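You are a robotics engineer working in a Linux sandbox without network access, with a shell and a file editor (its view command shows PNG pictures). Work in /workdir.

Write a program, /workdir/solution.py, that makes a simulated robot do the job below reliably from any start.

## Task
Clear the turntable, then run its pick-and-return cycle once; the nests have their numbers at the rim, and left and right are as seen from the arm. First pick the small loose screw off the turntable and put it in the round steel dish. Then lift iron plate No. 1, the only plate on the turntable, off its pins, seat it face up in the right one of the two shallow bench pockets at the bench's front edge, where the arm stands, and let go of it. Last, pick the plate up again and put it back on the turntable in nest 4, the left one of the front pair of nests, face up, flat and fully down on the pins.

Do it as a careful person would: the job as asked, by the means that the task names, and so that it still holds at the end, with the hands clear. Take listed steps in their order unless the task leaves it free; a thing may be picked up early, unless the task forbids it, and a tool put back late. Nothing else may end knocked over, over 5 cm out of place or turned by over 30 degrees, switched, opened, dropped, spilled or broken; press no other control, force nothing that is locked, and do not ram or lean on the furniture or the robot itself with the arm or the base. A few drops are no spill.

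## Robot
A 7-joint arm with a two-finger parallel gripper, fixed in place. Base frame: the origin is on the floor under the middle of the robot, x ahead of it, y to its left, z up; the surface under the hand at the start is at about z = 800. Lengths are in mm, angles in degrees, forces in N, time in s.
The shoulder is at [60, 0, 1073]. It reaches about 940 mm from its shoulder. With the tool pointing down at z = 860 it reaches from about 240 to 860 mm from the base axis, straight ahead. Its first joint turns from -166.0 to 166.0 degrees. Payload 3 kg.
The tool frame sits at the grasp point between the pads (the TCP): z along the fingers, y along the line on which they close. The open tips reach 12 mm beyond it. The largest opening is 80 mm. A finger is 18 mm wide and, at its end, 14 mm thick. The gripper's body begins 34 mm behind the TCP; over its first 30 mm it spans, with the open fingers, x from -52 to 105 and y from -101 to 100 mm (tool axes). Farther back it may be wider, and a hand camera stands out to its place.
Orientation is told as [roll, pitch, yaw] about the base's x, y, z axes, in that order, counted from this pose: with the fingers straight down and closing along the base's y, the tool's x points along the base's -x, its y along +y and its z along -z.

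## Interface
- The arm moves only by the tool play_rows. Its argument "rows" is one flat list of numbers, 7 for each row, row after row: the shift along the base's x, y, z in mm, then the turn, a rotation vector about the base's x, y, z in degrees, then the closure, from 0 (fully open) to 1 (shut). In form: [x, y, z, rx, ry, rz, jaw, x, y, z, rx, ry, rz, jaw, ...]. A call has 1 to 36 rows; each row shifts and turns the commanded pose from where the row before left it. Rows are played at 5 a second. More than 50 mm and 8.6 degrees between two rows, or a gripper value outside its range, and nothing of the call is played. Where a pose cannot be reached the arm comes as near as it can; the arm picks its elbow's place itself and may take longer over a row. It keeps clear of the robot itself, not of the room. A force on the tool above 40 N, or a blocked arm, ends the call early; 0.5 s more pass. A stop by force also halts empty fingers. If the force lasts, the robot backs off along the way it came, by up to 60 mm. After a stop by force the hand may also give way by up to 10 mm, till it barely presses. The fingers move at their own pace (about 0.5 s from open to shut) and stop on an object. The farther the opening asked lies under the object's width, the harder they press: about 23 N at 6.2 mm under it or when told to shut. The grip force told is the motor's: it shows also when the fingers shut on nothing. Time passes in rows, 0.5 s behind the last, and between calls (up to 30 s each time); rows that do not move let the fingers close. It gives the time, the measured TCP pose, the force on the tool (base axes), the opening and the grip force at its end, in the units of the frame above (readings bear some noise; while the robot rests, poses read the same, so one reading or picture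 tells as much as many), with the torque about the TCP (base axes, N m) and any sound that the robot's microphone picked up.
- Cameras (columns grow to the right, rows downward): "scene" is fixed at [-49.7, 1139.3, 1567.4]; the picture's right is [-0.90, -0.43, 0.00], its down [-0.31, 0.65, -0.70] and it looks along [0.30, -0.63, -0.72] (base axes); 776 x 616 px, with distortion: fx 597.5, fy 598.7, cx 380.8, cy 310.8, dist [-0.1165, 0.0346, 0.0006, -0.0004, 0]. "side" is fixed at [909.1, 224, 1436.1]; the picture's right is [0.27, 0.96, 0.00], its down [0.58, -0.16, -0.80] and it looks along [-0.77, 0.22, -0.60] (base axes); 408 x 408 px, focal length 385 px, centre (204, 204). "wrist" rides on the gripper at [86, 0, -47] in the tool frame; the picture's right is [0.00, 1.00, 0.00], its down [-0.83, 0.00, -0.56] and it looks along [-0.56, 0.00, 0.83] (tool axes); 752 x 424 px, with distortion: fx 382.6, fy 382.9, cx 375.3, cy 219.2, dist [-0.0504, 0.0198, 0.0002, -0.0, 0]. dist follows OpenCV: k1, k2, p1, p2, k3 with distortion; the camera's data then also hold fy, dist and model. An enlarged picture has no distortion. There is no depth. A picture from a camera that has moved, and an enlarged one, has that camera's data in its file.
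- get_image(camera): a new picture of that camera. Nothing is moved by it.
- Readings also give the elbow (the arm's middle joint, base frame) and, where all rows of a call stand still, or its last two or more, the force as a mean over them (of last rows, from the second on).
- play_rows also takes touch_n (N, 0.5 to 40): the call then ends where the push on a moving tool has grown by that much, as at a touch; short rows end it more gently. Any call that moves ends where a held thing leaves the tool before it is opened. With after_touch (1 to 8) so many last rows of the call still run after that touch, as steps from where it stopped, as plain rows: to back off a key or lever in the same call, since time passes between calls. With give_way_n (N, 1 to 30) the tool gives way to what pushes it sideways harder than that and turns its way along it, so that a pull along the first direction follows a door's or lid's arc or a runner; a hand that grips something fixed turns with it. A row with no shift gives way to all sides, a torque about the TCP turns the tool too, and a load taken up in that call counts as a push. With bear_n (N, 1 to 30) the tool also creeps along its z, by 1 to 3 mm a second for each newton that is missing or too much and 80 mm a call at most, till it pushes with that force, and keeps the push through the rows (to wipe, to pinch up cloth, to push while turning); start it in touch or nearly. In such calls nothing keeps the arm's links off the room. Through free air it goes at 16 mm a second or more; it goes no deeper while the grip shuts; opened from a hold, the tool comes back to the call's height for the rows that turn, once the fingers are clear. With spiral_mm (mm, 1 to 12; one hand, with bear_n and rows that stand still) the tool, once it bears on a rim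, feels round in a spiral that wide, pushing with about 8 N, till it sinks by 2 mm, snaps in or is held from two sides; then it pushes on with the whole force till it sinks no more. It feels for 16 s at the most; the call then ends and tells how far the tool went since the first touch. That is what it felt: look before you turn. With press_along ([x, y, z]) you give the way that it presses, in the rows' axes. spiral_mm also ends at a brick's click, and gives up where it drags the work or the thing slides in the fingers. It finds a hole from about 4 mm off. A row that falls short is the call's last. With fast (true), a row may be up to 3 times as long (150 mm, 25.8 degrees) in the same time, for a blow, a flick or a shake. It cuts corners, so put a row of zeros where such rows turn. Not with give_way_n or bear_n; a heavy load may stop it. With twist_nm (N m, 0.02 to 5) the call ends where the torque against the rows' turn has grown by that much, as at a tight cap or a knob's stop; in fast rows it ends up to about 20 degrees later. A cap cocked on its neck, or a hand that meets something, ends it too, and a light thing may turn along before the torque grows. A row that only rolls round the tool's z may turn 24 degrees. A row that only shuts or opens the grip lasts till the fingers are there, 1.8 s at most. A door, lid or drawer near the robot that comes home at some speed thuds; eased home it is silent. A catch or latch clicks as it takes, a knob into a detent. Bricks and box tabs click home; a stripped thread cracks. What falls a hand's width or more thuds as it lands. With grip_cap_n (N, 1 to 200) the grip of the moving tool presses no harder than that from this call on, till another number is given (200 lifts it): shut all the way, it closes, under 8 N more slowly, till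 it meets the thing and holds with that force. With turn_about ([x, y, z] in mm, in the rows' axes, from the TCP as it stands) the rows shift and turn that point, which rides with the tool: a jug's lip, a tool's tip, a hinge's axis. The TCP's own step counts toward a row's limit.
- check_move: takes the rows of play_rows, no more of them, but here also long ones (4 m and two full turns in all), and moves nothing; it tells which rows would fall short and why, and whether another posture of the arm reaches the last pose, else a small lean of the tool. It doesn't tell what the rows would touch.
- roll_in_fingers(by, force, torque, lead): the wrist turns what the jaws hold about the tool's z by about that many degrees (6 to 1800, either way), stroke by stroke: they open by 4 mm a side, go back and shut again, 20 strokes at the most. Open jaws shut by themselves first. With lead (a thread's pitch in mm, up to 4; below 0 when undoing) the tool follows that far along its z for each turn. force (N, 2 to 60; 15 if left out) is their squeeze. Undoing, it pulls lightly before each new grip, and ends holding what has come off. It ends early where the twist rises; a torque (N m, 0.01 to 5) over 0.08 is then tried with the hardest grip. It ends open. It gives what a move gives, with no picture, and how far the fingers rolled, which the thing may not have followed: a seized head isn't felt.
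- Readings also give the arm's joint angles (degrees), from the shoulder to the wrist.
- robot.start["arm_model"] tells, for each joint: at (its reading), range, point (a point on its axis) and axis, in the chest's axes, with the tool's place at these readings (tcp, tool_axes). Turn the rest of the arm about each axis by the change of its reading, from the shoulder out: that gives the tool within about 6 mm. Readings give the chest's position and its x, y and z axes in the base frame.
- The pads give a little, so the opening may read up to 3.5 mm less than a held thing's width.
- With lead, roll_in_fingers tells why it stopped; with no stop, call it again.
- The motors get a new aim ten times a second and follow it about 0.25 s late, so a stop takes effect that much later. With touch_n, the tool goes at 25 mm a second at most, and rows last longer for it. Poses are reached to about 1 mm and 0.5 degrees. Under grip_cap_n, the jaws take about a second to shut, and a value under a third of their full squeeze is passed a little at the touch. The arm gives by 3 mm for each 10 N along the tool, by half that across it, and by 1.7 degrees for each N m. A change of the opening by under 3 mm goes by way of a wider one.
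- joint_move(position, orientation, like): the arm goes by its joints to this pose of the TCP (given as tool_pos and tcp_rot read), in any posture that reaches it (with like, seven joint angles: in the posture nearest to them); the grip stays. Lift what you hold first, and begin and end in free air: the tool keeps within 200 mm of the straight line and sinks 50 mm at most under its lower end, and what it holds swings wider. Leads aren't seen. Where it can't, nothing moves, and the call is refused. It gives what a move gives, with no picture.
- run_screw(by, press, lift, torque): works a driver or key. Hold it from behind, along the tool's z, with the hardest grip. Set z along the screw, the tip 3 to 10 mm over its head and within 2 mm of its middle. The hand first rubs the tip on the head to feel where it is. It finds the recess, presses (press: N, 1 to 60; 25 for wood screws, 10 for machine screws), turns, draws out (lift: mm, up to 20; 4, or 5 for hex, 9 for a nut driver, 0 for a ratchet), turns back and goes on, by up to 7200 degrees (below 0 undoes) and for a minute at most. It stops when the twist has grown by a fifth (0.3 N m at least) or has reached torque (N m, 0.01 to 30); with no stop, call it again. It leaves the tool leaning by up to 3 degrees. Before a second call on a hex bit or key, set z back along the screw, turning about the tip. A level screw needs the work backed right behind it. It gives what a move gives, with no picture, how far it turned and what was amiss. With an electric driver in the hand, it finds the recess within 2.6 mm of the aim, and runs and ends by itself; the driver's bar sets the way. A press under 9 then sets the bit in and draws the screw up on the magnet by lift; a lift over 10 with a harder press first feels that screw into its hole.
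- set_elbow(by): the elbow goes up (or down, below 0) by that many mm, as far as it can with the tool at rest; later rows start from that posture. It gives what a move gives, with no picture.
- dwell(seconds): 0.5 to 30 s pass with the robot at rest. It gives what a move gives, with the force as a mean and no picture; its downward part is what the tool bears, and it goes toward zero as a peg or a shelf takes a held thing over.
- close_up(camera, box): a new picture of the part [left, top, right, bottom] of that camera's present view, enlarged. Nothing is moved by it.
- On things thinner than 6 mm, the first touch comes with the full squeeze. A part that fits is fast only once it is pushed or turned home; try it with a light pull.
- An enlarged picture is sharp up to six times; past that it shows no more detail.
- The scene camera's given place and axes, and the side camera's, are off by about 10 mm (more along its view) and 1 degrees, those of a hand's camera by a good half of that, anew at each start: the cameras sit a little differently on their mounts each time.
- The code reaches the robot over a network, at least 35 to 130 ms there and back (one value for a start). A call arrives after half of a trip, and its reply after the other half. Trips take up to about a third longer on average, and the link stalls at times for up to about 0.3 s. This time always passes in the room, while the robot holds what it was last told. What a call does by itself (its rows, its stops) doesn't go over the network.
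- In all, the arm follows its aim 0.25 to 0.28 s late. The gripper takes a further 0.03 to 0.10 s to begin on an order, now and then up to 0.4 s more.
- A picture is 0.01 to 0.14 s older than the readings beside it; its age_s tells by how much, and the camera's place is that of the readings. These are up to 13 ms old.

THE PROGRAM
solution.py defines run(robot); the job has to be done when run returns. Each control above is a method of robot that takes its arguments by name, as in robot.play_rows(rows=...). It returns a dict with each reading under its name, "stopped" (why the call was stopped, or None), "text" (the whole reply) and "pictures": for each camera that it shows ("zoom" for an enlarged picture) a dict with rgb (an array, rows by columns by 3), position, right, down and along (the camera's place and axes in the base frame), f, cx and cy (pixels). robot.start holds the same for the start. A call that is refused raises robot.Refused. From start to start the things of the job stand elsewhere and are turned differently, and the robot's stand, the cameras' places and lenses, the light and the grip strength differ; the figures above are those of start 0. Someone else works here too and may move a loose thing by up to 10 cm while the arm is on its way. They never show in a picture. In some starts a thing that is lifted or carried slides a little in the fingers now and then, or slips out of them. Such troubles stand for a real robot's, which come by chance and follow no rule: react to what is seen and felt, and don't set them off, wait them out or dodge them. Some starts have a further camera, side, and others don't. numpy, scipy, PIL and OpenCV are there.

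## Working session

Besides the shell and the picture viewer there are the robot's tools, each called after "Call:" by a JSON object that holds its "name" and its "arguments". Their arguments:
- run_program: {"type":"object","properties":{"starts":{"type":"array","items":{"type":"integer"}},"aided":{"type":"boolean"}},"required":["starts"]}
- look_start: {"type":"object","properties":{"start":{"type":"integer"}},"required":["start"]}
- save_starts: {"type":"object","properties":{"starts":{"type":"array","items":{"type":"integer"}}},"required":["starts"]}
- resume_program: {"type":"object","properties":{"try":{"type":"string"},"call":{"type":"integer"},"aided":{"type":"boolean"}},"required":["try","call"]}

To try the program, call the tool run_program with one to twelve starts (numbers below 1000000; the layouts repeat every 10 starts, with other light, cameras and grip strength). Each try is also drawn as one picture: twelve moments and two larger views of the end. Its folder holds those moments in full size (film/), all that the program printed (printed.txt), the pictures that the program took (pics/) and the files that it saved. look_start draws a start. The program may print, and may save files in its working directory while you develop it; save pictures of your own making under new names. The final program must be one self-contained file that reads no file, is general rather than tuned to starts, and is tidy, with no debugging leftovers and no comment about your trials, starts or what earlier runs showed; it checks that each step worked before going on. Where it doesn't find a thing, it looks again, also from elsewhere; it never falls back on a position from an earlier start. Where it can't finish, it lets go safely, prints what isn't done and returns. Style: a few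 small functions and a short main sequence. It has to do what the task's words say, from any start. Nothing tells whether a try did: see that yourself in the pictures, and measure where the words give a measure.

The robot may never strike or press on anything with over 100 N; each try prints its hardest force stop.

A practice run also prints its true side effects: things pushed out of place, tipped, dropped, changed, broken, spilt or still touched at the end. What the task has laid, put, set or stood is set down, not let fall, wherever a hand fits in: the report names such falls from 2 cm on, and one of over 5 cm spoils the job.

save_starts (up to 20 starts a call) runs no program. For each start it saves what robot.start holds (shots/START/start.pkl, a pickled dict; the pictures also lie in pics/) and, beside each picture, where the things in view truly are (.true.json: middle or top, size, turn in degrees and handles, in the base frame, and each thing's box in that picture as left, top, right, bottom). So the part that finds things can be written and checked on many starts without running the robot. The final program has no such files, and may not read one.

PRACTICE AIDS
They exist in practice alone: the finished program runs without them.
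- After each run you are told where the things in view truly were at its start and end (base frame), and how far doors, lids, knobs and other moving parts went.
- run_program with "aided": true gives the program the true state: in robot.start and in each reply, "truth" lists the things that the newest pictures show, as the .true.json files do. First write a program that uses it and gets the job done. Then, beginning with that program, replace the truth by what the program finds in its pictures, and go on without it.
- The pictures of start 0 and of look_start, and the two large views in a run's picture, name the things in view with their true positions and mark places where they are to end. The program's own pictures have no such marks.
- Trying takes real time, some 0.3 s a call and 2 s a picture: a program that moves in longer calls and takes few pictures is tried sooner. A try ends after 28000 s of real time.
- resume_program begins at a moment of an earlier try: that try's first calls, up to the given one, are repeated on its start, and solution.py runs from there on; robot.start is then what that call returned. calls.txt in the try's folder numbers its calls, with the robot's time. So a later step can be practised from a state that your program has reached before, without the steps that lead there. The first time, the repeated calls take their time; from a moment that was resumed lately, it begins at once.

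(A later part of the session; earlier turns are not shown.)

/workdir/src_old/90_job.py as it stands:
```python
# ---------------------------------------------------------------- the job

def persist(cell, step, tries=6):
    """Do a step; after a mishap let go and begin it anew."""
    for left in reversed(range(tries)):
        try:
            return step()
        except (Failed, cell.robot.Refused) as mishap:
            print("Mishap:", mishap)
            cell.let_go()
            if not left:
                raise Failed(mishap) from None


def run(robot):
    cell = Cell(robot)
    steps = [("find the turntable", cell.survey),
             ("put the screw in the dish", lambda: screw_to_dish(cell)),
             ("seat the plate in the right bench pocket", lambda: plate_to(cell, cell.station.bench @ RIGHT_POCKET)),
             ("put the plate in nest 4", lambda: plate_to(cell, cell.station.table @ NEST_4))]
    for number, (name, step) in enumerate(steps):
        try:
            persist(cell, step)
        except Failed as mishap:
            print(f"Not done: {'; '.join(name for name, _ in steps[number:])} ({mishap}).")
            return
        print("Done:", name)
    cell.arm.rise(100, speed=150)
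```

```bash
cd /workdir && ls && ls src dev runs && wc -l src/*.py && cat src/10_head.py src/20_arm.py src/30_view.py
```

```text
dev
pics
runs
shots
solution.py
src
src_old
start0
v
dev:
ba.py
base.py
data.py
debug.py
exp_common.py
exp_screw.py
fk.py
lib.py
mont.py
o1.py
o2.py
show.py
t_ba2.py
t_cal.py
t_clutter.py
t_coarse.py
t_d2.py
t_d3.py
t_d4.py
t_d5.py
t_d6.py
t_d7.py
t_dish.py
t_drop.py
t_held.py
t_plate.py
t_pm.py
t_reach.py
t_reach2.py
t_reach3.py
t_s1.py
t_s2.py
t_screw.py
t_tri.py
t_where.py
tr.py
v1.py

runs:
002_start0
003_start0
003_start1
004_start0
005_start8
006_start0
007_start0
008_start1
008_start2
008_start3
008_start4
008_start5
008_start6
008_start7
008_start8
008_start9
009_start1
009_start2
009_start5
009_start6
010_start101
010_start105
010_start109
010_start112

src:
10_head.py
20_arm.py
30_view.py
40_station.py
50_shape.py
60_cell.py
70_screw.py
80_plate.py
90_job.py
   92 src/10_head.py
  158 src/20_arm.py
   81 src/30_view.py
  110 src/40_station.py
  101 src/50_shape.py
   87 src/60_cell.py
  186 src/70_screw.py
  111 src/80_plate.py
   28 src/90_job.py
  954 total
"""Clear the screw off the turntable, then take the plate to the bench pocket and back to nest 4.

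Lengths are in mm, angles in degrees. Poses are 4 x 4 matrices in the robot's base frame.
The bench frame lies under the turntable's axis: x away from the arm, y to the arm's left.
"""
from itertools import product

import cv2
import numpy as np
from scipy.optimize import least_squares
from scipy.spatial.transform import Rotation


class Failed(Exception):
    """A step could not be finished."""


class OutOfReach(Failed):
    """The arm cannot take a pose and stay clear of the uprights."""


class NotFound(Failed):
    """A thing is nowhere to be seen."""


# ---------------------------------------------------------------- geometry

def pose(x=0.0, y=0.0, z=0.0, yaw=0.0, pitch=0.0, roll=0.0):
    matrix = np.eye(4)
    matrix[:3, :3] = Rotation.from_euler("xyz", [roll, pitch, yaw], degrees=True).as_matrix()
    matrix[:3, 3] = x, y, z
    return matrix


def apply(frame, points):
    return np.asarray(points, float) @ frame[:3, :3].T + frame[:3, 3]


def yaw_of(frame):
    return np.degrees(np.arctan2(frame[1, 0], frame[0, 0]))


def step_between(start, end):
    """The shift and the rotation vector that lead from one pose to another."""
    turn = Rotation.from_matrix(end[:3, :3] @ start[:3, :3].T).as_rotvec(degrees=True)
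    return np.r_[end[:3, 3] - start[:3, 3], turn]


def raised(frame, height):
    return pose(z=height) @ frame


def beyond(frame, points, half):
    """How far points lie outside a rectangle on a frame's xy plane; below zero inside it."""
    return (np.abs(apply(inv(frame), points)[..., :2]) - half).max(axis=-1)


def level_distance(points, frame):
    return norm(np.asarray(points)[..., :2] - frame[:2, 3], axis=-1)


inv, norm = np.linalg.inv, np.linalg.norm

# ---------------------------------------------------------------- the fixture and the hand

BENCH_Z, POCKET_Z, NEST_Z, TABLE_Z, HUB_Z = 800.0, 796.0, 816.0, 820.0, 837.5
TABLE_RADIUS, HUB_RADIUS, SEAT_HALF = 250.0, 90.0, (59.0, 44.0)
NESTS = [pose(yaw=turn) @ pose(-163, side, NEST_Z) for turn in (0, 90, 180, 270) for side in (49, -49)]
NEST_4 = NESTS[0]
POCKETS = [pose(x, y, POCKET_Z, yaw) for x, y, yaw in (
    (-313.2, -133.8, 0), (-313.2, 128.2, 0), (-143.2, -308.8, 90), (126.8, -308.8, 90),
    (-143.2, 305.2, 90), (126.8, 305.2, 90), (312, -133.8, 0), (312, 128.2, 0))]
RIGHT_POCKET = POCKETS[0]
PINS = np.vstack([apply(nest, [(-32, 0, 0), (32, 0, 0)]) for nest in NESTS])
HOLES = np.vstack([apply(pocket, [(-32, 0, 0.6), (32, 0, 0.6)]) for pocket in POCKETS])
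BOLTS = np.array([(x, y, BENCH_Z) for x, y in (
    (-377.1, -2.8), (-302.1, -374.2), (-302.1, 369.4), (-272.1, -411.2), (-272.1, 406.5),
    (5.5, -374.2), (5.5, 369.4), (5.5, -411.2), (5.5, 406.5))])
PIN_RADIUS, PIN_HEIGHT = 3.0, 6.5
UPRIGHTS = np.array([(-379, -394, 15, 30), (-379, 388, 15, 30), (379, -394, 15, 30), (379, 388, 15, 30),
                     (-320, 452, 15, 15), (315, -458, 15, 15)], float)   # x, y and half sizes

DOWN = pose(pitch=180)                   # the tool with its fingers straight down
TIP, FINGER_WIDTH, FINGER_THICKNESS, FULL_OPENING = 12.4, 18.0, 14.0, 80.0
CAMERA = pose(86, 0, -47, yaw=90, roll=-34.2)     # the hand's camera in the tool's frame
HAND_BALLS = np.array([(0, -70, -65, 40), (0, 70, -65, 40), (86, 0, -52, 30), (-25, 0, -60, 32),
                       (0, 0, -120, 60), (0, 0, -210, 65), (0, 0, -260, 55)], float)   # x, y, z, radius
FOREARM_BALLS = ((0, 0, 62), (0, 75, 60), (60, 85, 42), (120, 75, 42), (180, 45, 55), (240, 0, 65),
                 (300, -20, 70))                  # distance behind the wrist, offset to the side, radius
LEAST_ROOM, AMPLE_ROOM = 10.0, 55.0


# ---------------------------------------------------------------- the arm

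class Arm:
    """Moves the tool and keeps the links off the uprights of the bench."""

    def __init__(self, robot):
        self.robot, self.state, self.jaw = robot, robot.start, 0.0
        self.model = {key: np.array(value, float) for key, value in robot.start["arm_model"].items()}
        self.chest = np.array(robot.start["chest position"])

    @property
    def tool(self):
        roll, pitch, yaw = self.state["tcp_rot"]
        return pose(*self.state["tool_pos"], yaw, pitch, roll) @ DOWN

    @property
    def opening(self):
        return self.state["opening"]

    @property
    def holding(self):
        return self.jaw == 1 and self.opening > 1.5

    def play(self, rows, **options):
        """Play rows of shift and turn with the present grip; tell why they were stopped, if so."""
        self.state = self.robot.play_rows(rows=[float(v) for row in rows for v in (*row, self.jaw)], **options)
        return self.state["stopped"]

    def set_opening(self, width):
        self.jaw = float(np.clip(1 - width / FULL_OPENING, 0, 1))
        self.play([np.zeros(6)] * 4)

    def rise(self, height, speed=60.0):
        count = min(int(height / (speed / 5)) + 1, 35)
        return self.play([(0, 0, height / count, 0, 0, 0)] * count + [np.zeros(6)])

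    def lower(self, depth, force, row=0.6):
        """Go down slowly, by this much at most; tell whether something was touched."""
        count = int(depth / row) + 1
        return any(self.play([(0, 0, -depth / count, 0, 0, 0)] * min(count - first, 36), touch_n=force)
                   for first in range(0, count, 36))

    def touch_down(self, height):
        """Go down onto what is expected at a height of the tool; tell how far above that the tool ends."""
        if not self.lower(self.tool[2, 3] - height - 10, 3, row=4):
            self.lower(18, 2.5)
        return self.tool[2, 3] - height

    def links(self, joints):
        """Points and axes of the joints, and the tool's pose, at these joint angles."""
        chain, points, axes = pose(*self.chest), [], []
        for point, axis, angle in zip(self.model["point"], self.model["axis"], joints - self.model["at"]):
            points.append(apply(chain, point))
            axes.append(chain[:3, :3] @ axis)
            turn = np.eye(4)
            turn[:3, :3] = cv2.Rodrigues(axis * np.radians(angle))[0]
            turn[:3, 3] = point - turn[:3, :3] @ point
            chain = chain @ turn
        tool = np.eye(4)
        tool[:3, :3], tool[:3, 3] = self.model["tool_axes"].T, self.model["tcp"]
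        return np.array(points), np.array(axes), chain @ tool

    def solve(self, goal, seed):
        """Joint angles near a seed that reach a pose with the seed's third joint, or None."""
        joints, free = np.array(seed, float), [0, 1, 3, 4, 5, 6]
        low, high = self.model["range"].T
        for _ in range(20):
            points, axes, tool = self.links(joints)
            error = step_between(tool, goal)
            if norm(error) < 0.05:
                return joints if np.all((joints > low + 3) & (joints < high - 3)) else None
            jacobian = np.c_[np.radians(np.cross(axes, tool[:3, 3] - points)), axes][free].T
            change = np.linalg.lstsq(jacobian, error, rcond=None)[0]
            joints[free] += change / max(1, np.abs(change).max() / 20)
        return None

    def clearance(self, joints, bench):
        """The narrowest gap between the arm, taken as a set of balls, and the uprights."""
        if joints is None:
            return -np.inf
        points, axes, tool = self.links(joints)
        elbow, wrist = points[3], points[4]
        balls = [(*(elbow + side * axes[3]), 65) for side in (-70, 0, 70)]
        balls += [(*(wrist - back * axes[4] + side * axes[5]), radius) for back, side, radius in FOREARM_BALLS]
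        balls = np.vstack([balls, np.c_[apply(tool, HAND_BALLS[:, :3]), HAND_BALLS[:, 3]]])
        apart = np.abs(apply(inv(bench), balls[:, :3])[:, None, :2] - UPRIGHTS[:, :2]) - UPRIGHTS[:, 2:]
        return (norm(np.maximum(apart, 0), axis=2) - balls[:, 3:]).min()

    def posture(self, goal, bench):
        """The joint angles for a pose that swing the elbow least and leave ample room, and that room."""
        heading = np.degrees(np.arctan2(goal[1, 3], goal[0, 3] - self.model["point"][0, 0]))
        middle = self.model["range"][6].mean()
        roll = (heading - yaw_of(goal @ DOWN) - middle + 180) % 360 + middle - 180
        best, best_room = None, -np.inf
        for swing in (0, -15, 15, -30, 30, -45, 45, -60, 60):
            joints = self.solve(goal, (heading - 0.85 * swing, 30, swing, 110, -0.7 * swing, 55, roll + swing / 2))
            room = self.clearance(joints, bench)
            if room > best_room + 3:
                best, best_room = joints, room
            if best_room > AMPLE_ROOM:
                break
        return best, best_room

    def easiest(self, choices, bench):
        """Of pairs of cost and pose, the pose that is best once reach, room and wrist turn are counted."""
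        best, best_cost = None, np.inf
        for cost, goal in sorted(choices, key=lambda choice: choice[0]):
            if cost >= best_cost:
                break
            joints, room = self.posture(goal, bench)
            if room > LEAST_ROOM:
                cost += max(AMPLE_ROOM - room, 0) + max(abs(joints[6] - self.model["range"][6].mean()) - 120, 0)
                if cost < best_cost:
                    best, best_cost = goal, cost
        if best is None:
            raise OutOfReach("a place is out of reach")
        return best

    def route(self, first, last, count):
        """Postures that lead from one to another with the tool on a straight line; None where none does."""
        start, end = (self.links(joints)[2][:3, 3] for joints in (first, last))
        for share in np.arange(1, count + 1) / count:
            seed = first + share * (last - first)
            waypoint = self.links(seed)[2]
            waypoint[:3, 3] = start + share * (end - start)
            yield self.solve(waypoint, seed)

    def travel(self, goal, bench):
        """Go to a pose through free air: straight, or by way of the bench's middle where uprights are near."""
        first, (last, room) = np.array(self.state["joint angles"]), self.posture(goal, bench)
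        if room < LEAST_ROOM:
            raise OutOfReach("a place is out of reach")
        ways = [[first, last]]
        for end in (self.tool, goal):
            inward = pose(*apply(bench, (-200, 0, max(self.tool[2, 3], goal[2, 3]))) - end[:3, 3]) @ end
            ways.append([first, self.posture(inward, bench)[0], last])
        ways = [way for way in ways + [ways[1][:2] + ways[2][1:]] if all(joints is not None for joints in way)]
        enough = min(room, self.clearance(first, bench), AMPLE_ROOM) - 10
        way = max(ways, key=lambda way: min(enough, *(
            self.clearance(joints, bench) for leg in zip(way, way[1:]) for joints in self.route(*leg, 8))))
        stride = 300 if min(self.tool[2, 3], goal[2, 3]) > 920 else 110
        steps = []
        for a, b in zip(way, way[1:]):
            length = norm(step_between(self.links(a)[2], self.links(b)[2])[:3])
            steps += self.route(a, b, int(max(length / stride, abs(a[2] - b[2]) / (stride / 10))) + 1)
        for joints in steps[:-1]:
            if joints is not None:
                self.move(self.links(joints)[2], joints)
        self.move(goal, last)

    def move(self, goal, joints):
        roll, pitch, yaw = Rotation.from_matrix((goal @ DOWN)[:3, :3]).as_euler("xyz", degrees=True)
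        self.state = self.robot.joint_move(position=goal[:3, 3].tolist(), orientation=[roll, pitch, yaw],
                                           like=[float(angle) for angle in joints])
        if self.state["stopped"]:
            raise Failed("the arm was stopped: " + self.state["stopped"])


# ---------------------------------------------------------------- pictures

class View:
    """A picture with its camera; mount is the camera's correction as shift and turn."""

    def __init__(self, picture, mount=(0,) * 6):
        self.picture, self.grey, self.tool = picture, picture["rgb"].mean(axis=2).astype(np.float32), None
        self.clear = np.pad(np.ones(np.array(self.grey.shape) - 4, np.uint8), 2)
        self.told = np.eye(4)
        self.told[:3] = np.c_[picture["right"], picture["down"], picture["along"], picture["position"]]
        self.remount(mount)

    def remount(self, mount):
        self.camera = self.told @ pose(*mount)
        return self

    def pixels(self, points):
        p = self.picture
        k1, k2, p1, p2 = p.get("dist", np.zeros(4))[:4]
        local = apply(inv(self.camera), points)
        depth = np.maximum(local[..., 2], 1e-3)
        x, y = np.clip(local[..., 0] / depth, -1.3, 1.3), np.clip(local[..., 1] / depth, -1.3, 1.3)
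        r2 = x * x + y * y
        gain = 1 + k1 * r2 + k2 * r2 * r2
        x, y = x * gain + 2 * p1 * x * y + p2 * (r2 + 2 * x * x), y * gain + p1 * (r2 + 2 * y * y) + 2 * p2 * x * y
        return np.stack([p["cx"] + p["f"] * x, p["cy"] + p.get("fy", p["f"]) * y], axis=-1)

    def blank_fingers(self, tool, opening):
        self.tool = tool
        for side in (-1, 1):
            corners = [(x, side * (opening / 2 + y), z) for x in (-11, 11)
                       for y, z in ((-2, 14), (17, 14), (30, -20), (-2, -20))]
            cv2.fillConvexPoly(self.clear, cv2.convexHull(self.pixels(apply(tool, corners)).astype(np.int32)), 0)
        return self

    def sample(self, points):
        """Grey values at a 2-d array of points, and which of them the picture shows."""
        pixels = self.pixels(points).astype(np.float32)
        return (cv2.remap(self.grey, pixels, None, cv2.INTER_LINEAR, borderMode=cv2.BORDER_REPLICATE),
                cv2.remap(self.clear, pixels, None, cv2.INTER_NEAREST) > 0)

    def slant(self, points):
        """How far the sight lines to points lead sideways for each mm that they fall."""
        sight = points - self.camera[:3, 3]
        return sight[..., :2] / -sight[..., 2:]

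    def plan(self, frame, half, cell):
        """The picture laid flat on the xy plane of a frame: columns along x, rows along y."""
        return self.sample(apply(frame, grid(half, cell)))


def grid(half, cell):
    ticks = np.arange(-round(half / cell), round(half / cell) + 1) * cell
    x, y = np.meshgrid(ticks, ticks)
    return np.dstack([x, y, np.zeros_like(x)])


def blur(image, sigma):
    return cv2.GaussianBlur(image, (0, 0), sigma)


def soft_inside(distance, softness=0.4):
    return (0.5 - 0.5 * np.tanh(distance / (2 * softness))).astype(np.float32)


def to_segment(points, start, end):
    along = np.asarray(end, float) - start
    share = np.clip((points - start) @ along / max(along @ along, 1e-9), 0, 1)
    return norm(points - start - share[..., None] * along, axis=-1)


def peak(score, cell):
    """The height of a score map's top and its offset from the map's middle."""
    _, height, _, (column, row) = cv2.minMaxLoc(score)
    place = np.array([column, row], float)
    if 0 < min(column, row) and max(column, row) < len(score) - 1:
        for axis, (a, b, c) in enumerate((score[row, column - 1:column + 2], score[row - 1:row + 2, column])):
            place[axis] += 0.5 * (a - c) / min(a - 2 * b + c, -1e-9)
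    return height, (place - (len(score) - 1) / 2) * cell
```

```bash
cd /workdir && cat src/40_station.py src/50_shape.py src/60_cell.py
```

```text
# ---------------------------------------------------------------- finding the bench and the turntable

def dots(view, height, half, cell):
    """How much each place on a level plane looks like a small dark dot, above the local average."""
    image, inside = view.plan(pose(z=height), half, cell / 2)
    image = blur(np.log(image + 10), 1.0)
    ring = np.ones((9, 9), np.uint8)
    ring[1:-1, 1:-1] = 0
    contrast = np.clip((cv2.erode(image, ring) - image) / 0.12, 0, 1) * inside
    contrast = blur(cv2.dilate(contrast, np.ones((5, 5), np.uint8)), 1.5)[::2, ::2]
    return contrast - 1.5 * blur(contrast, 8)


def pattern_score(dot_map, points, yaw, cell):
    pad = int(450 / cell)
    padded, size = np.pad(dot_map, pad), len(dot_map)
    offsets = np.round(apply(pose(yaw=yaw), points)[:, :2] / cell).astype(int) + pad
    return sum(padded[y:y + size, x:x + size] for x, y in offsets)


def spot_bench(view, half=1200, cell=4.0):
    """The bench's rough frame from the pattern of pins and pocket holes, with a score."""
    pins, holes = dots(view, NEST_Z + 2, half, cell), dots(view, POCKET_Z, half, cell)
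    score, centre, turn = max(((*peak(pattern_score(pins, PINS, turn, cell), cell), turn)
                               for turn in np.arange(0, 90, 1.5)), key=lambda found: found[0])
    column, row = np.round((centre + half) / cell).astype(int)
    heading = np.degrees(np.arctan2(centre[1], centre[0]))
    near = np.pad(holes, 110)[row:row + 221, column:column + 221]
    support, yaw = max((pattern_score(near, HOLES, yaw, cell)[109:112, 109:112].max(), yaw)
                       for yaw in heading + np.arange(-45, 45))
    return score + support, np.array([*centre, 0, yaw, (turn - yaw + 45) % 90 - 45])


def spot_mark(view, kind, point, reach, cell=0.25):
    """The pixel of a pin's foot, a hole or a bolt that is expected near a point, or None."""
    slant = view.slant(point)
    if norm(slant) > 1.1:
        return None
    image, inside = view.plan(pose(*point), reach + 10, cell)
    if not inside.all():
        return None
    around = grid(10, cell)[..., :2]
    radius = norm(around, axis=2)
    if kind == "pin":
        top = slant * (PIN_HEIGHT - PIN_RADIUS + PIN_RADIUS * (np.hypot(1, norm(slant)) - 1) / max(norm(slant), 1e-6))
        shape = soft_inside(to_segment(around, np.zeros(2), top) - PIN_RADIUS)
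    elif kind == "hole":
        shape = soft_inside(radius - 2.6)
    else:
        shape = soft_inside(radius - 2.4) + soft_inside(np.abs(radius - 6.3) - 0.9)
    match, offset = peak(cv2.matchTemplate(image, -shape, cv2.TM_CCOEFF_NORMED), cell)
    if match < 0.7 or np.abs(offset).max() > reach - cell:
        return None
    return view.pixels(point + [*offset, 0])


class Station:
    """Where the bench and the turntable stand, and how the hand's camera sits on its mount."""

    KINDS = ["pin"] * len(PINS) + ["hole"] * len(HOLES) + ["bolt"] * len(BOLTS)

    def __init__(self, place):
        self.place, self.mount = place, np.zeros(6)   # place: x, y, z, yaw and the turntable's turn

    @property
    def bench(self):
        return pose(*self.place[:4])

    @property
    def table(self):
        return self.bench @ pose(yaw=self.place[4])

    def ground(self, points):
        """The fixture's height under points."""
        radius = level_distance(points, self.bench)
        height = np.select([radius < HUB_RADIUS, radius < TABLE_RADIUS], [HUB_Z, TABLE_Z], BENCH_Z)
        for seat in [self.table @ nest for nest in NESTS] + [self.bench @ pocket for pocket in POCKETS]:
            height -= (TABLE_Z - NEST_Z) * (beyond(seat, points, SEAT_HALF) < 0)
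        for pin in apply(self.table, PINS):
            height += PIN_HEIGHT * (level_distance(points, pose(*pin)) < PIN_RADIUS)
        return height + self.place[2]

    def marks(self):
        return np.vstack([apply(self.table, PINS), apply(self.bench, HOLES), apply(self.bench, BOLTS)])

    def sightings(self, view, reach):
        """Numbers and pixels of the marks that a view shows."""
        seen = [(number, spot_mark(view, kind, point, reach))
                for number, (kind, point) in enumerate(zip(self.KINDS, self.marks()))]
        seen = [(number, pixel) for number, pixel in seen if pixel is not None]
        return [number for number, _ in seen], np.reshape([pixel for _, pixel in seen], (-1, 2))

    def calibrate(self, views):
        """Fit place and mount to views from the hand; tell how many marks agree with the fit."""
        def misses(values):
            self.place, self.mount = values[:5], values[5:]
            marks = self.marks()
            return np.vstack([view.remount(self.mount).pixels(marks[numbers]) - pixels
                              for view, (numbers, pixels) in zip(views, seen)])

        def cost(values):
            return np.r_[misses(values).ravel() / 0.3, values[[2, 4]] / 10, values[5:] / [12, 12, 12, 2, 2, 2]]

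        for reach in (22, 6, 3):
            seen = [self.sightings(view.remount(self.mount), reach) for view in views]
            fit = least_squares(cost, np.r_[self.place, self.mount], loss="soft_l1" if reach > 6 else "cauchy")
            agreeing = norm(misses(fit.x), axis=1) < 1
        return agreeing.sum()


# ---------------------------------------------------------------- finding things by their edges

def box_edges(x, y, z, half_x, half_y, sign, spacing=2.5, corner=0.8):
    """Edge points of a level rectangle as rows of place, outward normal and sign.

    The sign is 1 where the inside is the brighter side, -1 where the darker, 0 where either.
    """
    rows = []
    for (nx, ny), out, half in (((1, 0), half_x, half_y), ((-1, 0), half_x, half_y),
                                ((0, 1), half_y, half_x), ((0, -1), half_y, half_x)):
        for t in np.linspace(corner - half, half - corner, max(2, int(2 * half / spacing))):
            rows.append((x + nx * out - ny * t, y + ny * out + nx * t, z, nx, ny, 0, sign))
    return rows


def ring_edges(x, y, z, radius, sign, count=8):
    return [(x + radius * np.cos(a), y + radius * np.sin(a), z, np.cos(a), np.sin(a), 0, sign)
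            for a in np.arange(count) * 2 * np.pi / count]


BASE_TOP, BOARD_TOP, BLOCK_TOP = 8.7, 14.5, 32.9
PLATE = np.array(
    box_edges(0, 0, BASE_TOP, 57.5, 42.5, 0, 7, 5) + box_edges(0, 0, BOARD_TOP, 51.9, 32.9, 0, 7, 10)
    + box_edges(0, 0, BLOCK_TOP, 8.4, 14.1, 0)
    + ring_edges(0, -7, BLOCK_TOP, 1.3, -1, 6) + ring_edges(0, 7, BLOCK_TOP, 1.3, -1, 6)
    + [row for x in (-47, 47) for y in (-28, 28) for row in ring_edges(x, y, 23.8, 3.15, 1, 10)]
    + box_edges(-8.4, 30.8, 20.1, 4.9, 4.9, -1) + box_edges(2.9, 30.8, 20.1, 4.9, 4.9, -1)
    + box_edges(30, 12, 15.4, 4.5, 3.5, -1) + box_edges(-29, -24, 17.8, 5, 3, 0) + box_edges(-29, 28, 17.8, 5, 3, 0))


def find_edges(view, frame, shape, reach):
    """For each edge point of a shape: the nearby edge's pixel, its direction, and whether there is one."""
    points, normals = apply(frame, shape[:, :3]), shape[:, 3:6] @ frame[:3, :3].T
    ticks = np.linspace(-1, 1, 41) * (reach + 0.6)
    grey, inside = view.sample(points[:, None] + ticks[:, None] * normals[:, None])
    slope = -np.gradient(cv2.GaussianBlur(np.log(grey + 20), (7, 1), 1.2), ticks, axis=1)
    slope = np.where(shape[:, 6:] == 0, np.abs(slope), slope * shape[:, 6:])
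    crest = (slope >= np.roll(slope, 1, axis=1)) & (slope >= np.roll(slope, -1, axis=1)) & (np.abs(ticks) <= reach)
    liking = np.where(crest, np.sqrt(np.maximum(slope, 0)) * (1 - 0.6 * np.abs(ticks) / reach), 0)
    best, each = liking.argmax(axis=1), np.arange(len(shape))
    found = (liking[each, best] > 0) & (slope[each, best] > 0.04) & inside.all(axis=1)
    pixels = view.pixels(points + ticks[best, None] * normals)
    along = view.pixels(points + 0.5 * np.cross(normals, frame[:3, 2])) - view.pixels(points)
    across = along[:, ::-1] * [1, -1] / np.maximum(norm(along, axis=1, keepdims=True), 1e-6)
    return pixels, across, found, inside.all(axis=1)


def fit_shape(views, frame, shape, slack, reaches=(3, 2, 1.2, 0.8)):
    """Shift and turn a shape onto its edges; slack says how freely. Gives its frame and the share that fits."""
    def misses(change):
        points = apply(frame @ pose(*change), shape[:, :3])
        return np.concatenate([((view.pixels(points) - pixels) * across).sum(axis=1)[found]
                               for view, (pixels, across, found, _) in zip(views, edges)])

    change = np.zeros(6)
    for reach in reaches:
        edges = [find_edges(view, frame @ pose(*change), shape, reach) for view in views]
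        change = least_squares(lambda c: np.r_[misses(c) / max(0.6, reach / 2), c / slack], change, loss="cauchy").x
    shown = sum(inside.sum() for *_, inside in edges)
    return frame @ pose(*change), (np.abs(misses(change)) < 1).sum() / max(shown, len(shape) / 3)


def search_shape(view, frame, shape, half, cell, yaws):
    """The best place for a shape on the xy plane of a frame, within half of its origin."""
    pad = int(norm(shape[:, :2], axis=1).max() / cell) + 2
    size, answers = 2 * round(half / cell) + 1, {}
    levels = np.round(shape[:, 2] / 4) * 4
    for level in np.unique(levels):
        image, inside = view.plan(frame @ pose(z=level), (size // 2 + pad) * cell, cell)
        dy, dx = np.gradient(blur(np.log(image + 20), 0.7))
        scale = inside / (np.hypot(dx, dy) + 0.03)
        for sector in range(16):
            fall = -(dx * np.cos(sector * np.pi / 8) + dy * np.sin(sector * np.pi / 8)) * scale
            answer = cv2.dilate(np.maximum(fall, 0).astype(np.float32) ** 3, np.ones((2, 2), np.uint8))
            answers[level, sector] = blur(answer, 0.7)
        for sector in range(16):
            answers[level, sector + 16] = np.maximum(answers[level, sector], answers[level, (sector + 8) % 16])
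    best = (-1, frame)
    for yaw in yaws:
        places = np.round(apply(pose(yaw=yaw), shape[:, :3])[:, :2] / cell + 0.5).astype(int) + pad
        facing = np.degrees(np.arctan2(shape[:, 4], shape[:, 3])) + yaw + 180 * (shape[:, 6] < 0)
        sectors = np.round(facing / 22.5).astype(int) % 16 + 16 * (shape[:, 6] == 0)
        total = sum(answers[level, sector][y:y + size, x:x + size]
                    for (x, y), level, sector in zip(places, levels, sectors))
        score, offset = peak(total / len(shape), cell)
        if score > best[0]:
            best = (score, frame @ pose(*offset, 0, yaw))
    return best[1]


def rank_frames(view, frames, shape):
    """Frames for a shape, ordered by how well the edges in a view bear them out."""
    slope = np.dstack(np.gradient(blur(np.log(view.grey + 20), 2)))
    slope *= view.clear[..., None] / (norm(slope, axis=2, keepdims=True) + 0.01)
    pixels, ahead = (view.pixels([apply(frame, points) for frame in frames]).astype(np.float32)
                     for points in (shape[:, :3], shape[:, :3] + np.cross(shape[:, 3:6], (0, 0, 0.5))))
    across = (ahead - pixels) * [1, -1] / np.maximum(norm(ahead - pixels, axis=2, keepdims=True), 1e-6)
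    agreement = np.abs((cv2.remap(slope, pixels, None, cv2.INTER_LINEAR) * across).sum(axis=2)) ** 3
    return [frames[number] for number in np.argsort(-agreement.sum(axis=1))]


# ---------------------------------------------------------------- looking around

def eye(target, distance, yaw, pitch):
    """The tool's pose from which the hand's camera looks at a target."""
    tool = pose(yaw=yaw, pitch=pitch) @ DOWN
    return pose(*(np.asarray(target, float) - apply(tool @ CAMERA, (0, 0, distance)))) @ tool


class Cell:
    """The arm at its bench, with the frames at which it last saw the loose things."""

    SURVEY = (((-220, -40, 810), 280, 90, 25), ((-210, -20, 810), 300, 180, 0),
              ((-260, 0, 810), 260, 0, 28), ((-170, 0, 810), 280, 0, -15))
    SWEEP = ((-160, 0), (-150, 280), (-150, -250), (-290, 130), (-290, -130), (60, 150), (60, -150),
             (60, 380), (60, -380), (230, 0))

    def __init__(self, robot):
        self.robot, self.arm, self.station = robot, Arm(robot), None
        self.seen, self.lost_at, self.dish_view = {}, [], None

    def go(self, goal):
        self.arm.travel(goal, self.station.bench)

    def easiest(self, choices):
        return self.arm.easiest(choices, self.station.bench)

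    def snap(self):
        view = View(self.robot.get_image(camera="wrist")["pictures"]["wrist"], self.station.mount)
        return view.blank_fingers(self.arm.tool, self.arm.opening)

    def look(self, point, distance, yaw=0.0, pitch=25.0):
        """Look at a point, as nearly as the arm can with this yaw and pitch of the tool over the bench."""
        yaw += self.station.place[3]
        self.go(self.easiest([(abs(turn) / 4 + less, eye(point, distance, yaw + turn, pitch - less))
                              for turn in (0, 45, -45, 90, -90, 180) for less in (0, 12, 25)]))
        return self.snap()

    def find_station(self):
        """Find the bench in the first pictures, else in new ones with the hand turned on the spot; survey it."""
        pictures = self.robot.start["pictures"]
        for turn in (0, 45, -90, 45, 0):
            score, place = max((spot_bench(View(picture)) for picture in pictures.values()), key=lambda f: f[0])
            if score > 7:
                self.station = Station(place)
                return self.survey()
            self.arm.play([(0, 0, 4, 0, 0, turn / 12)] * 12 + [np.zeros(6)] * 2, touch_n=8)
            pictures = {name: self.robot.get_image(camera=name)["pictures"][name] for name in ("scene", "wrist")}
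        raise NotFound("the turntable was not found")

    def survey(self):
        """Measure the bench, the turntable and the camera's mount from several sides."""
        views = [self.look(apply(self.station.bench, (-130, 0, 810)), 420, 0, 22)]
        score, place = spot_bench(views[0])
        if score > 7:
            self.station.place = place
        views += [self.look(apply(self.station.bench, point), *how) for point, *how in self.SURVEY]
        marks = self.station.calibrate(views)
        note("survey", marks, self.station.bench)
        if marks < 20:
            raise Failed("the bench could not be measured")

    def find(self, name, spot, likely):
        """Look for a thing where it was lost, last seen or is likely, then all over the bench from two sides."""
        points = self.lost_at + ([self.seen[name][:3, 3]] if name in self.seen else [])
        points += [apply(self.station.bench, (*place, 810)) for place in dict.fromkeys((likely, *self.SWEEP))]
        for yaw, point in product((0, 90), points):
            try:
                frame = spot(self, self.look(point, 330, yaw), point)
            except OutOfReach:
                continue
            if frame is not None:
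                self.seen[name], self.lost_at = frame, []
                return frame
        raise NotFound(f"the {name} was not found")

    def let_go(self):
        """Set down what is held, open the fingers a little and lift the hand clear."""
        arm = self.arm
        if arm.holding:
            arm.lower(arm.tool[2, 3] - POCKET_Z, 4, row=2)
        if arm.jaw == 1:
            self.lost_at = [np.r_[arm.tool[:2, 3], 810]]
            arm.set_opening(arm.opening + 10)
        if arm.tool[2, 3] < 890:
            arm.rise(900 - arm.tool[2, 3])
```

```bash
cd /workdir && cat src/70_screw.py src/80_plate.py src/90_job.py
```

```text
# ---------------------------------------------------------------- the screw and the dish

DISH_RADIUS, DISH_HEIGHT, DISH_FLOOR = 74.5, 41.5, 14.0
DISH = np.array(ring_edges(0, 0, DISH_HEIGHT, DISH_RADIUS, 0, 90) + ring_edges(0, 0, DISH_FLOOR, 63, 0, 40))
SCREW_AXIS = 3.4                         # over the ground; a screw's x leads from its head to its tip
SCREW_CARRY_Z = 868.0                    # the fingertips pass over the hub, the plate and the dish's rim


def fit_dish(view, frame):
    frame, share = fit_shape([view], frame, DISH, (8, 8, 2, 0.01, 3, 3), (6, 4, 3, 2))
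    note("dish", share, frame)
    return frame, share


def spot_dish(cell, view, near):
    dish, share = fit_dish(view, search_shape(view, pose(*near[:2], BENCH_Z), DISH, 220, 2.0, [0]))
    return dish if share > 0.65 and level_distance(dish[:3, 3], cell.station.bench) > TABLE_RADIUS else None


def dish_stays(cell, view):
    dish, share = fit_dish(view, cell.seen["dish"])
    return share > 0.42 and level_distance(dish[:3, 3], cell.seen["dish"]) < 6


def view_dish(cell):
    """Measure the dish and keep a slanting view into it, in which its bright floor does not mirror the hand."""
    for _ in range(3):
        if "dish" in cell.seen:
            middle = cell.seen["dish"][:3, 3]
            view = cell.look(middle, 280, 0, 8)
            dish = spot_dish(cell, view, middle)
            if dish is not None:
                cell.seen["dish"], cell.dish_view = dish, view
                return
        cell.find("dish", spot_dish, (-150, 280))
    raise Failed("the dish does not stay in view")


def match_screw(image, points, allowed, cell):
    """How well the best allowed place in a plan of log brightness shows a dark screw, and that screw's frame."""
    smooth, best = blur(image, 0.8 / cell), (0, np.eye(4))
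    for yaw in range(0, 360, 12):
        x, y, _ = np.moveaxis(apply(pose(yaw=-yaw), grid(24, cell)), 2, 0)
        shank = np.maximum(np.abs(x - 2.5) - 11, np.abs(y) - 2.5)
        head = np.maximum(np.abs(x + 11) - 2.8, np.abs(y) - 4.3)
        ends = np.maximum(np.abs(np.abs(x) - 18.5) - 3.5, np.abs(y) - 3)
        weight = soft_inside(np.minimum(shank, head) - 5, 0.7) + 1.5 * soft_inside(ends)
        weight /= weight.sum()
        margin = weight * soft_inside(1 - np.minimum(shank, head))
        shape = np.maximum(soft_inside(shank), 0.6 * soft_inside(head))
        shape -= (shape * weight).sum()
        mean, square, match, around = (cv2.filter2D(source, -1, kernel) for source, kernel in (
            (image, weight), (image ** 2, weight), (image, -shape * weight), (image, margin / margin.sum())))
        likeness = match / np.sqrt((np.abs(square - mean ** 2) + 0.01) * (shape ** 2 * weight).sum())
        darkness = around - cv2.dilate(smooth, np.uint8((np.abs(x - 3.5) < 7.5) & (np.abs(y) < 0.8)))
        score = allowed * likeness * np.sqrt(np.clip(darkness / 0.6, 0, 1))
        place = np.unravel_index(score.argmax(), score.shape)
        if score[place] > best[0]:
            best = (score[place], pose(*points[place], yaw))
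    return best


def loose_screw(cell, view, near, half, step):
    points = apply(pose(*near), grid(half, step))
    points[..., 2] = cell.station.ground(points) + SCREW_AXIS
    image, inside = view.sample(points)
    allowed = ((blur(np.float32(inside), 6 / step) > 0.97) & (norm(view.slant(points), axis=2) < 1)
               & (beyond(cell.station.bench, points, (390, 600)) < 0)
               & (level_distance(points, cell.seen["dish"]) > DISH_RADIUS + 3))
    score, frame = match_screw(np.log(image + 20) - 5, points, allowed, step)
    note("screw", score, frame)
    return score, frame


def spot_screw(cell, view, near):
    score, screw = loose_screw(cell, view, near, 190, 1.0)
    if score > 0.55:
        score, screw = loose_screw(cell, cell.look(screw[:3, 3], 180), screw[:3, 3], 50, 0.5)
    return screw if score > 0.65 else None


def screw_in_dish(cell):
    """Whether the dish now shows a screw that the view kept of it does not."""
    cell.go(cell.dish_view.tool)
    view, dish = cell.snap(), cell.seen["dish"]
    points = apply(raised(dish, DISH_FLOOR + SCREW_AXIS), grid(80, 0.8))
    change = np.log((view.sample(points)[0] + 20) / (cell.dish_view.sample(points)[0] + 20))
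    score, frame = match_screw(change, points, level_distance(points, dish) < 62, 0.8)
    note("screw in dish", score, frame)
    return score > 0.4 and dish_stays(cell, view)


def screw_grasp(cell, screw):
    """The tool's pose and opening that take a screw with the fingers clear of pins, edges and the dish."""
    ways = [(abs(along - 4) + abs(turn) / 3 + 18 - opening, pose(along, 0, 0, turn), opening)
            for along in (4, 1, 7, 10, -11) for turn in (0, -20, 20) for opening in (18, 13)]
    ways += [(20 + abs(side), pose(0, side, 0, 90), 36) for side in (0, -3, 3, -6, 6)]
    floor, choices = screw[2, 3] - SCREW_AXIS, []
    for cost, way, opening in ways:
        tips, shafts = (apply(screw @ way, grid(1, 0.1) * (FINGER_WIDTH / 2 + 1, opening / 2 + thickness, 0))
                        for thickness in (FINGER_THICKNESS + 1, 2 * FINGER_THICKNESS))
        step = cell.station.ground(tips).max() - floor
        over_rim = DISH_RADIUS + 2 - level_distance(shafts, cell.seen["dish"]).min()
        choices.append((cost + 10 * max(step, 0) + 20 * max(over_rim, 0),
                        raised(screw @ way, step - SCREW_AXIS + TIP), opening))
    _, grasp, opening = min(choices, key=lambda choice: choice[0])
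    return cell.easiest([(0, grasp @ DOWN), (1, grasp @ pose(yaw=180) @ DOWN)]), opening


def pick_screw(cell, screw):
    """Take the screw and lift it; gives its frame in the tool's frame."""
    arm = cell.arm
    grasp, opening = screw_grasp(cell, screw)
    arm.set_opening(opening)
    cell.go(raised(grasp, SCREW_CARRY_Z - grasp[2, 3]))
    if arm.touch_down(grasp[2, 3]) > 7:
        raise Failed("the fingers met something over the screw")
    arm.rise(0.6)
    arm.set_opening(0)
    if not arm.holding or arm.rise(SCREW_CARRY_Z - arm.tool[2, 3]) or not arm.holding:
        raise Failed("the screw did not come up")
    return inv(grasp) @ screw


def dish_clutter(view, dish, half, cell):
    """A plan of the dish's floor that is high near what lies there and where the rim hides it."""
    around = grid(half, cell)
    points = apply(raised(dish, DISH_FLOOR + 2), around)
    image = np.log(view.sample(points)[0] + 20)
    edges = np.clip(np.abs(blur(image, 0.6 / cell) - blur(image, 1.2 / cell)) / 0.015, 0, 1) ** 2
    hidden = level_distance(points[..., :2] - view.slant(points) * (DISH_HEIGHT - DISH_FLOOR), dish) > DISH_RADIUS
    return blur(np.maximum(edges, 0.6 * hidden) * (norm(around, axis=2) < 54), 3.5 / cell)


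def drop_pose(cell, held):
    """A pose over a free part of the dish's floor, with room for the fingers and the screw."""
    dish = cell.seen["dish"]
    clutter, unit = dish_clutter(cell.dish_view, dish, 70, 0.5), grid(1, 0.2).reshape(-1, 3)
    outline = np.vstack([unit * (10, 20, 0), apply(held, unit * (15, 5, 0))])

    def crowding(spot):
        under, shafts = (apply(spot @ DOWN, points)[:, :2] for points in (outline, [(0, 34, 0), (0, -34, 0)]))
        if norm(under, axis=1).max() > 57 or norm(shafts, axis=1).max() > 66:
            return np.inf
        column, row = np.round(under.T / 0.5).astype(int) + len(clutter) // 2
        return 150 * clutter[row, column].max()

    level, choices = pose(*dish[:2, 3], SCREW_CARRY_Z, yaw_of(dish)), []
    for sector, turn in product(range(0, 360, 36), range(0, 360, 45)):
        spot = min((pose(yaw=sector + aside) @ pose(radius, yaw=turn + more) for aside, radius, more
                    in product(range(0, 36, 6), (10, 24, 28, 32, 36, 39, 42), (-15, 0, 15))), key=crowding)
        choices += [(crowding(spot) + lean, level @ spot @ pose(pitch=lean) @ DOWN) for lean in (0, 12)]
    return cell.easiest(choices)


def put_screw(cell, held):
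    """Carry the screw over the dish, see that it still stands there, and lay the screw on its floor."""
    arm = cell.arm
    for last in (False, False, True):
        cell.go(drop_pose(cell, held))
        if (dish_stays(cell, cell.snap()) or last) and -7 < arm.touch_down(BENCH_Z + DISH_FLOOR + TIP) < 14:
            arm.rise(1.2)
            arm.set_opening(arm.opening + 7)
            arm.rise(70)
            return
        if last or not arm.holding:
            break
        arm.rise(max(SCREW_CARRY_Z - arm.tool[2, 3], 0))
        view_dish(cell)
    raise Failed("the screw did not reach the dish's floor")


def screw_to_dish(cell):
    if "screw" in cell.seen and screw_in_dish(cell):
        return
    view_dish(cell)
    try:
        screw = cell.find("screw", spot_screw, (-160, 0))
    except NotFound:
        print("Not confirmed: the turntable is clear, but the screw is not seen in the dish.")
        return
    put_screw(cell, pick_screw(cell, screw))
    if not screw_in_dish(cell):
        raise Failed("the screw is not seen in the dish")


# ---------------------------------------------------------------- the plate

GRIP = pose(z=BLOCK_TOP - 3, yaw=-90) @ DOWN     # the tool on the plate's block, the camera over the sockets
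PLATE_CARRY_Z = NEST_Z + PIN_HEIGHT + 16         # of its underside
HUB_BERTH = HUB_RADIUS + 75                      # from the axis to the plate's middle


def plate_grasp(cell, plate):
    return cell.easiest([(0, plate @ GRIP), (40, plate @ pose(yaw=180) @ GRIP)])


def spot_plate(cell, view, near):
    """The plate's frame, measured in two close views, the last one from over its block."""
    rough = search_shape(view, pose(*near[:2], NEST_Z - 4), PLATE, 200, 2.0, range(0, 360, 4))
    rough, share = fit_shape([view], rough, PLATE, (6, 6, 10, 4, 5, 5), (6, 4, 3, 2, 1.2, 0.8))
    note("plate", share, rough)
    if share < 0.55:
        return None
    grasp = plate_grasp(cell, rough)
    views = [cell.look(raised(rough, 15)[:3, 3], 200, yaw_of(grasp @ DOWN) - cell.station.place[3] + 60, 20)]
    cell.go(raised(grasp, 55))
    plate, share = fit_shape(views + [cell.snap()], rough, PLATE, (5, 5, 8, 4, 5, 5), (4, 3, 2, 1.2, 0.8))
    note("plate close", share, plate)
    return plate if share > 0.63 else None


def find_plate(cell):
    return cell.find("plate", spot_plate, (0, -130))


def is_seated(plate, seat):
    offset = inv(seat) @ plate
    tilt = np.degrees(np.arccos(min(offset[2, 2], 1)))
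    note("seated", tilt, offset)
    return norm(offset[:2, 3]) < 2.5 and abs(offset[2, 3]) < 1.6 and tilt < 1.4 and abs(offset[1, 0]) < 0.04


def held_plate(cell, held):
    """The plate's frame in the tool's frame as it is seen now, for it may have slid between the pads."""
    view = cell.snap()
    slides = product(np.arange(-10.5, 11, 1.5), np.arange(-4.5, 13, 1.5), range(-16, 17, 2))
    frames = rank_frames(view, [view.tool @ pose(x, 0, z, pitch=tilt) @ held for x, z, tilt in slides], PLATE)
    plate, share = max((fit_shape([view], frame, PLATE, (2, 3, 3, 2, 2, 4), (2, 1.2, 0.8)) for frame in frames[:6]),
                       key=lambda fit: fit[1])
    note("held", share, plate)
    if not cell.arm.holding or share < 0.55:
        raise Failed("the plate is not where it was in the fingers")
    return inv(view.tool) @ plate


def pick_plate(cell, plate):
    """Take the plate by its block and lift it off; gives its frame in the tool's frame."""
    arm = cell.arm
    arm.set_opening(30)
    cell.go(raised(plate_grasp(cell, plate), 18))
    if arm.lower(18, 5, row=2):
        raise Failed("the fingers met something beside the plate's block")
    arm.set_opening(0)
    if not 14 < arm.opening < 20:
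        raise Failed("the fingers missed the plate's block")
    held = inv(arm.tool) @ plate
    if arm.rise(14, speed=15) or not arm.holding:
        raise Failed("the plate did not come up")
    return held_plate(cell, held)


def carry_plate(cell, held, seat):
    """Carry the plate low round the hub to a seat; gives the way round in which it is to lie there."""
    seat = cell.easiest([(0, seat @ inv(held)), (0, seat @ pose(yaw=180) @ inv(held))]) @ held
    start, axis = cell.arm.tool @ held, cell.station.bench[:2, 3]
    height, way = max(PLATE_CARRY_Z, start[2, 3]), [start[:2, 3]]
    if to_segment(axis, start[:2, 3], seat[:2, 3]) < HUB_BERTH:
        first, last = (complex(*(end[:2, 3] - axis)) for end in (start, seat))
        turn = np.angle(last / first)
        for angle in np.angle(first) + np.linspace(0, turn, int(abs(turn) / 0.5) + 2)[1:]:
            if to_segment(axis, way[-1], seat[:2, 3]) < HUB_BERTH:
                way.append(axis + (HUB_BERTH + 20) * np.array([np.cos(angle), np.sin(angle)]))
    for place in way:
        cell.go(cell.easiest([(cost, pose(*place, height, yaw_of(end)) @ inv(held))
                              for cost, end in ((0, start), (20, seat))]))
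    cell.go(raised(seat, height - seat[2, 3]) @ inv(held))
    return seat


def seat_plate(cell, held, seat):
    """Lower the plate into a seat until it is seen to lie there, and let go."""
    arm = cell.arm
    for tries_left in (3, 2, 1, 0):
        cell.go(raised(seat, 22) @ inv(held))
        held = held_plate(cell, held)
        cell.go(raised(seat, 11) @ inv(held))
        arm.lower(18, 10)
        held = held_plate(cell, held)
        if is_seated(arm.tool @ held, seat) or not tries_left:
            break
        arm.rise(12, speed=15)
    arm.set_opening(30)
    arm.rise(55)
    cell.seen["plate"] = seat


def plate_to(cell, seat):
    plate = find_plate(cell)
    if not is_seated(plate, seat):
        held = pick_plate(cell, plate)
        seat_plate(cell, held, carry_plate(cell, held, seat))
        if not is_seated(find_plate(cell), seat):
            cell.survey()
            raise Failed("the plate does not lie flat in its seat")


# ---------------------------------------------------------------- the job

def persist(cell, step, tries=10):
    """Do a step; after a mishap let go and begin it anew. Gives the reason if it cannot be done."""
    for _ in range(tries):
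        try:
            return step()
        except (Failed, cell.robot.Refused) as mishap:
            print("Mishap:", mishap)
            cell.let_go()
            reason = mishap
            if isinstance(mishap, NotFound):
                break
    return reason


def run(robot):
    cell = Cell(robot)
    steps = [("find the turntable", cell.find_station),
             ("put the screw in the dish", lambda: screw_to_dish(cell)),
             ("seat the plate in the right bench pocket", lambda: plate_to(cell, cell.station.bench @ RIGHT_POCKET)),
             ("put the plate in nest 4", lambda: plate_to(cell, cell.station.table @ NEST_4))]
    for number, (_, step) in enumerate(steps):
        reason = persist(cell, step)
        if reason is not None:
            print(f"Not done: {'; '.join(name for name, _ in steps[number:])} ({reason}).")
            return
    cell.arm.rise(100, speed=150)
```

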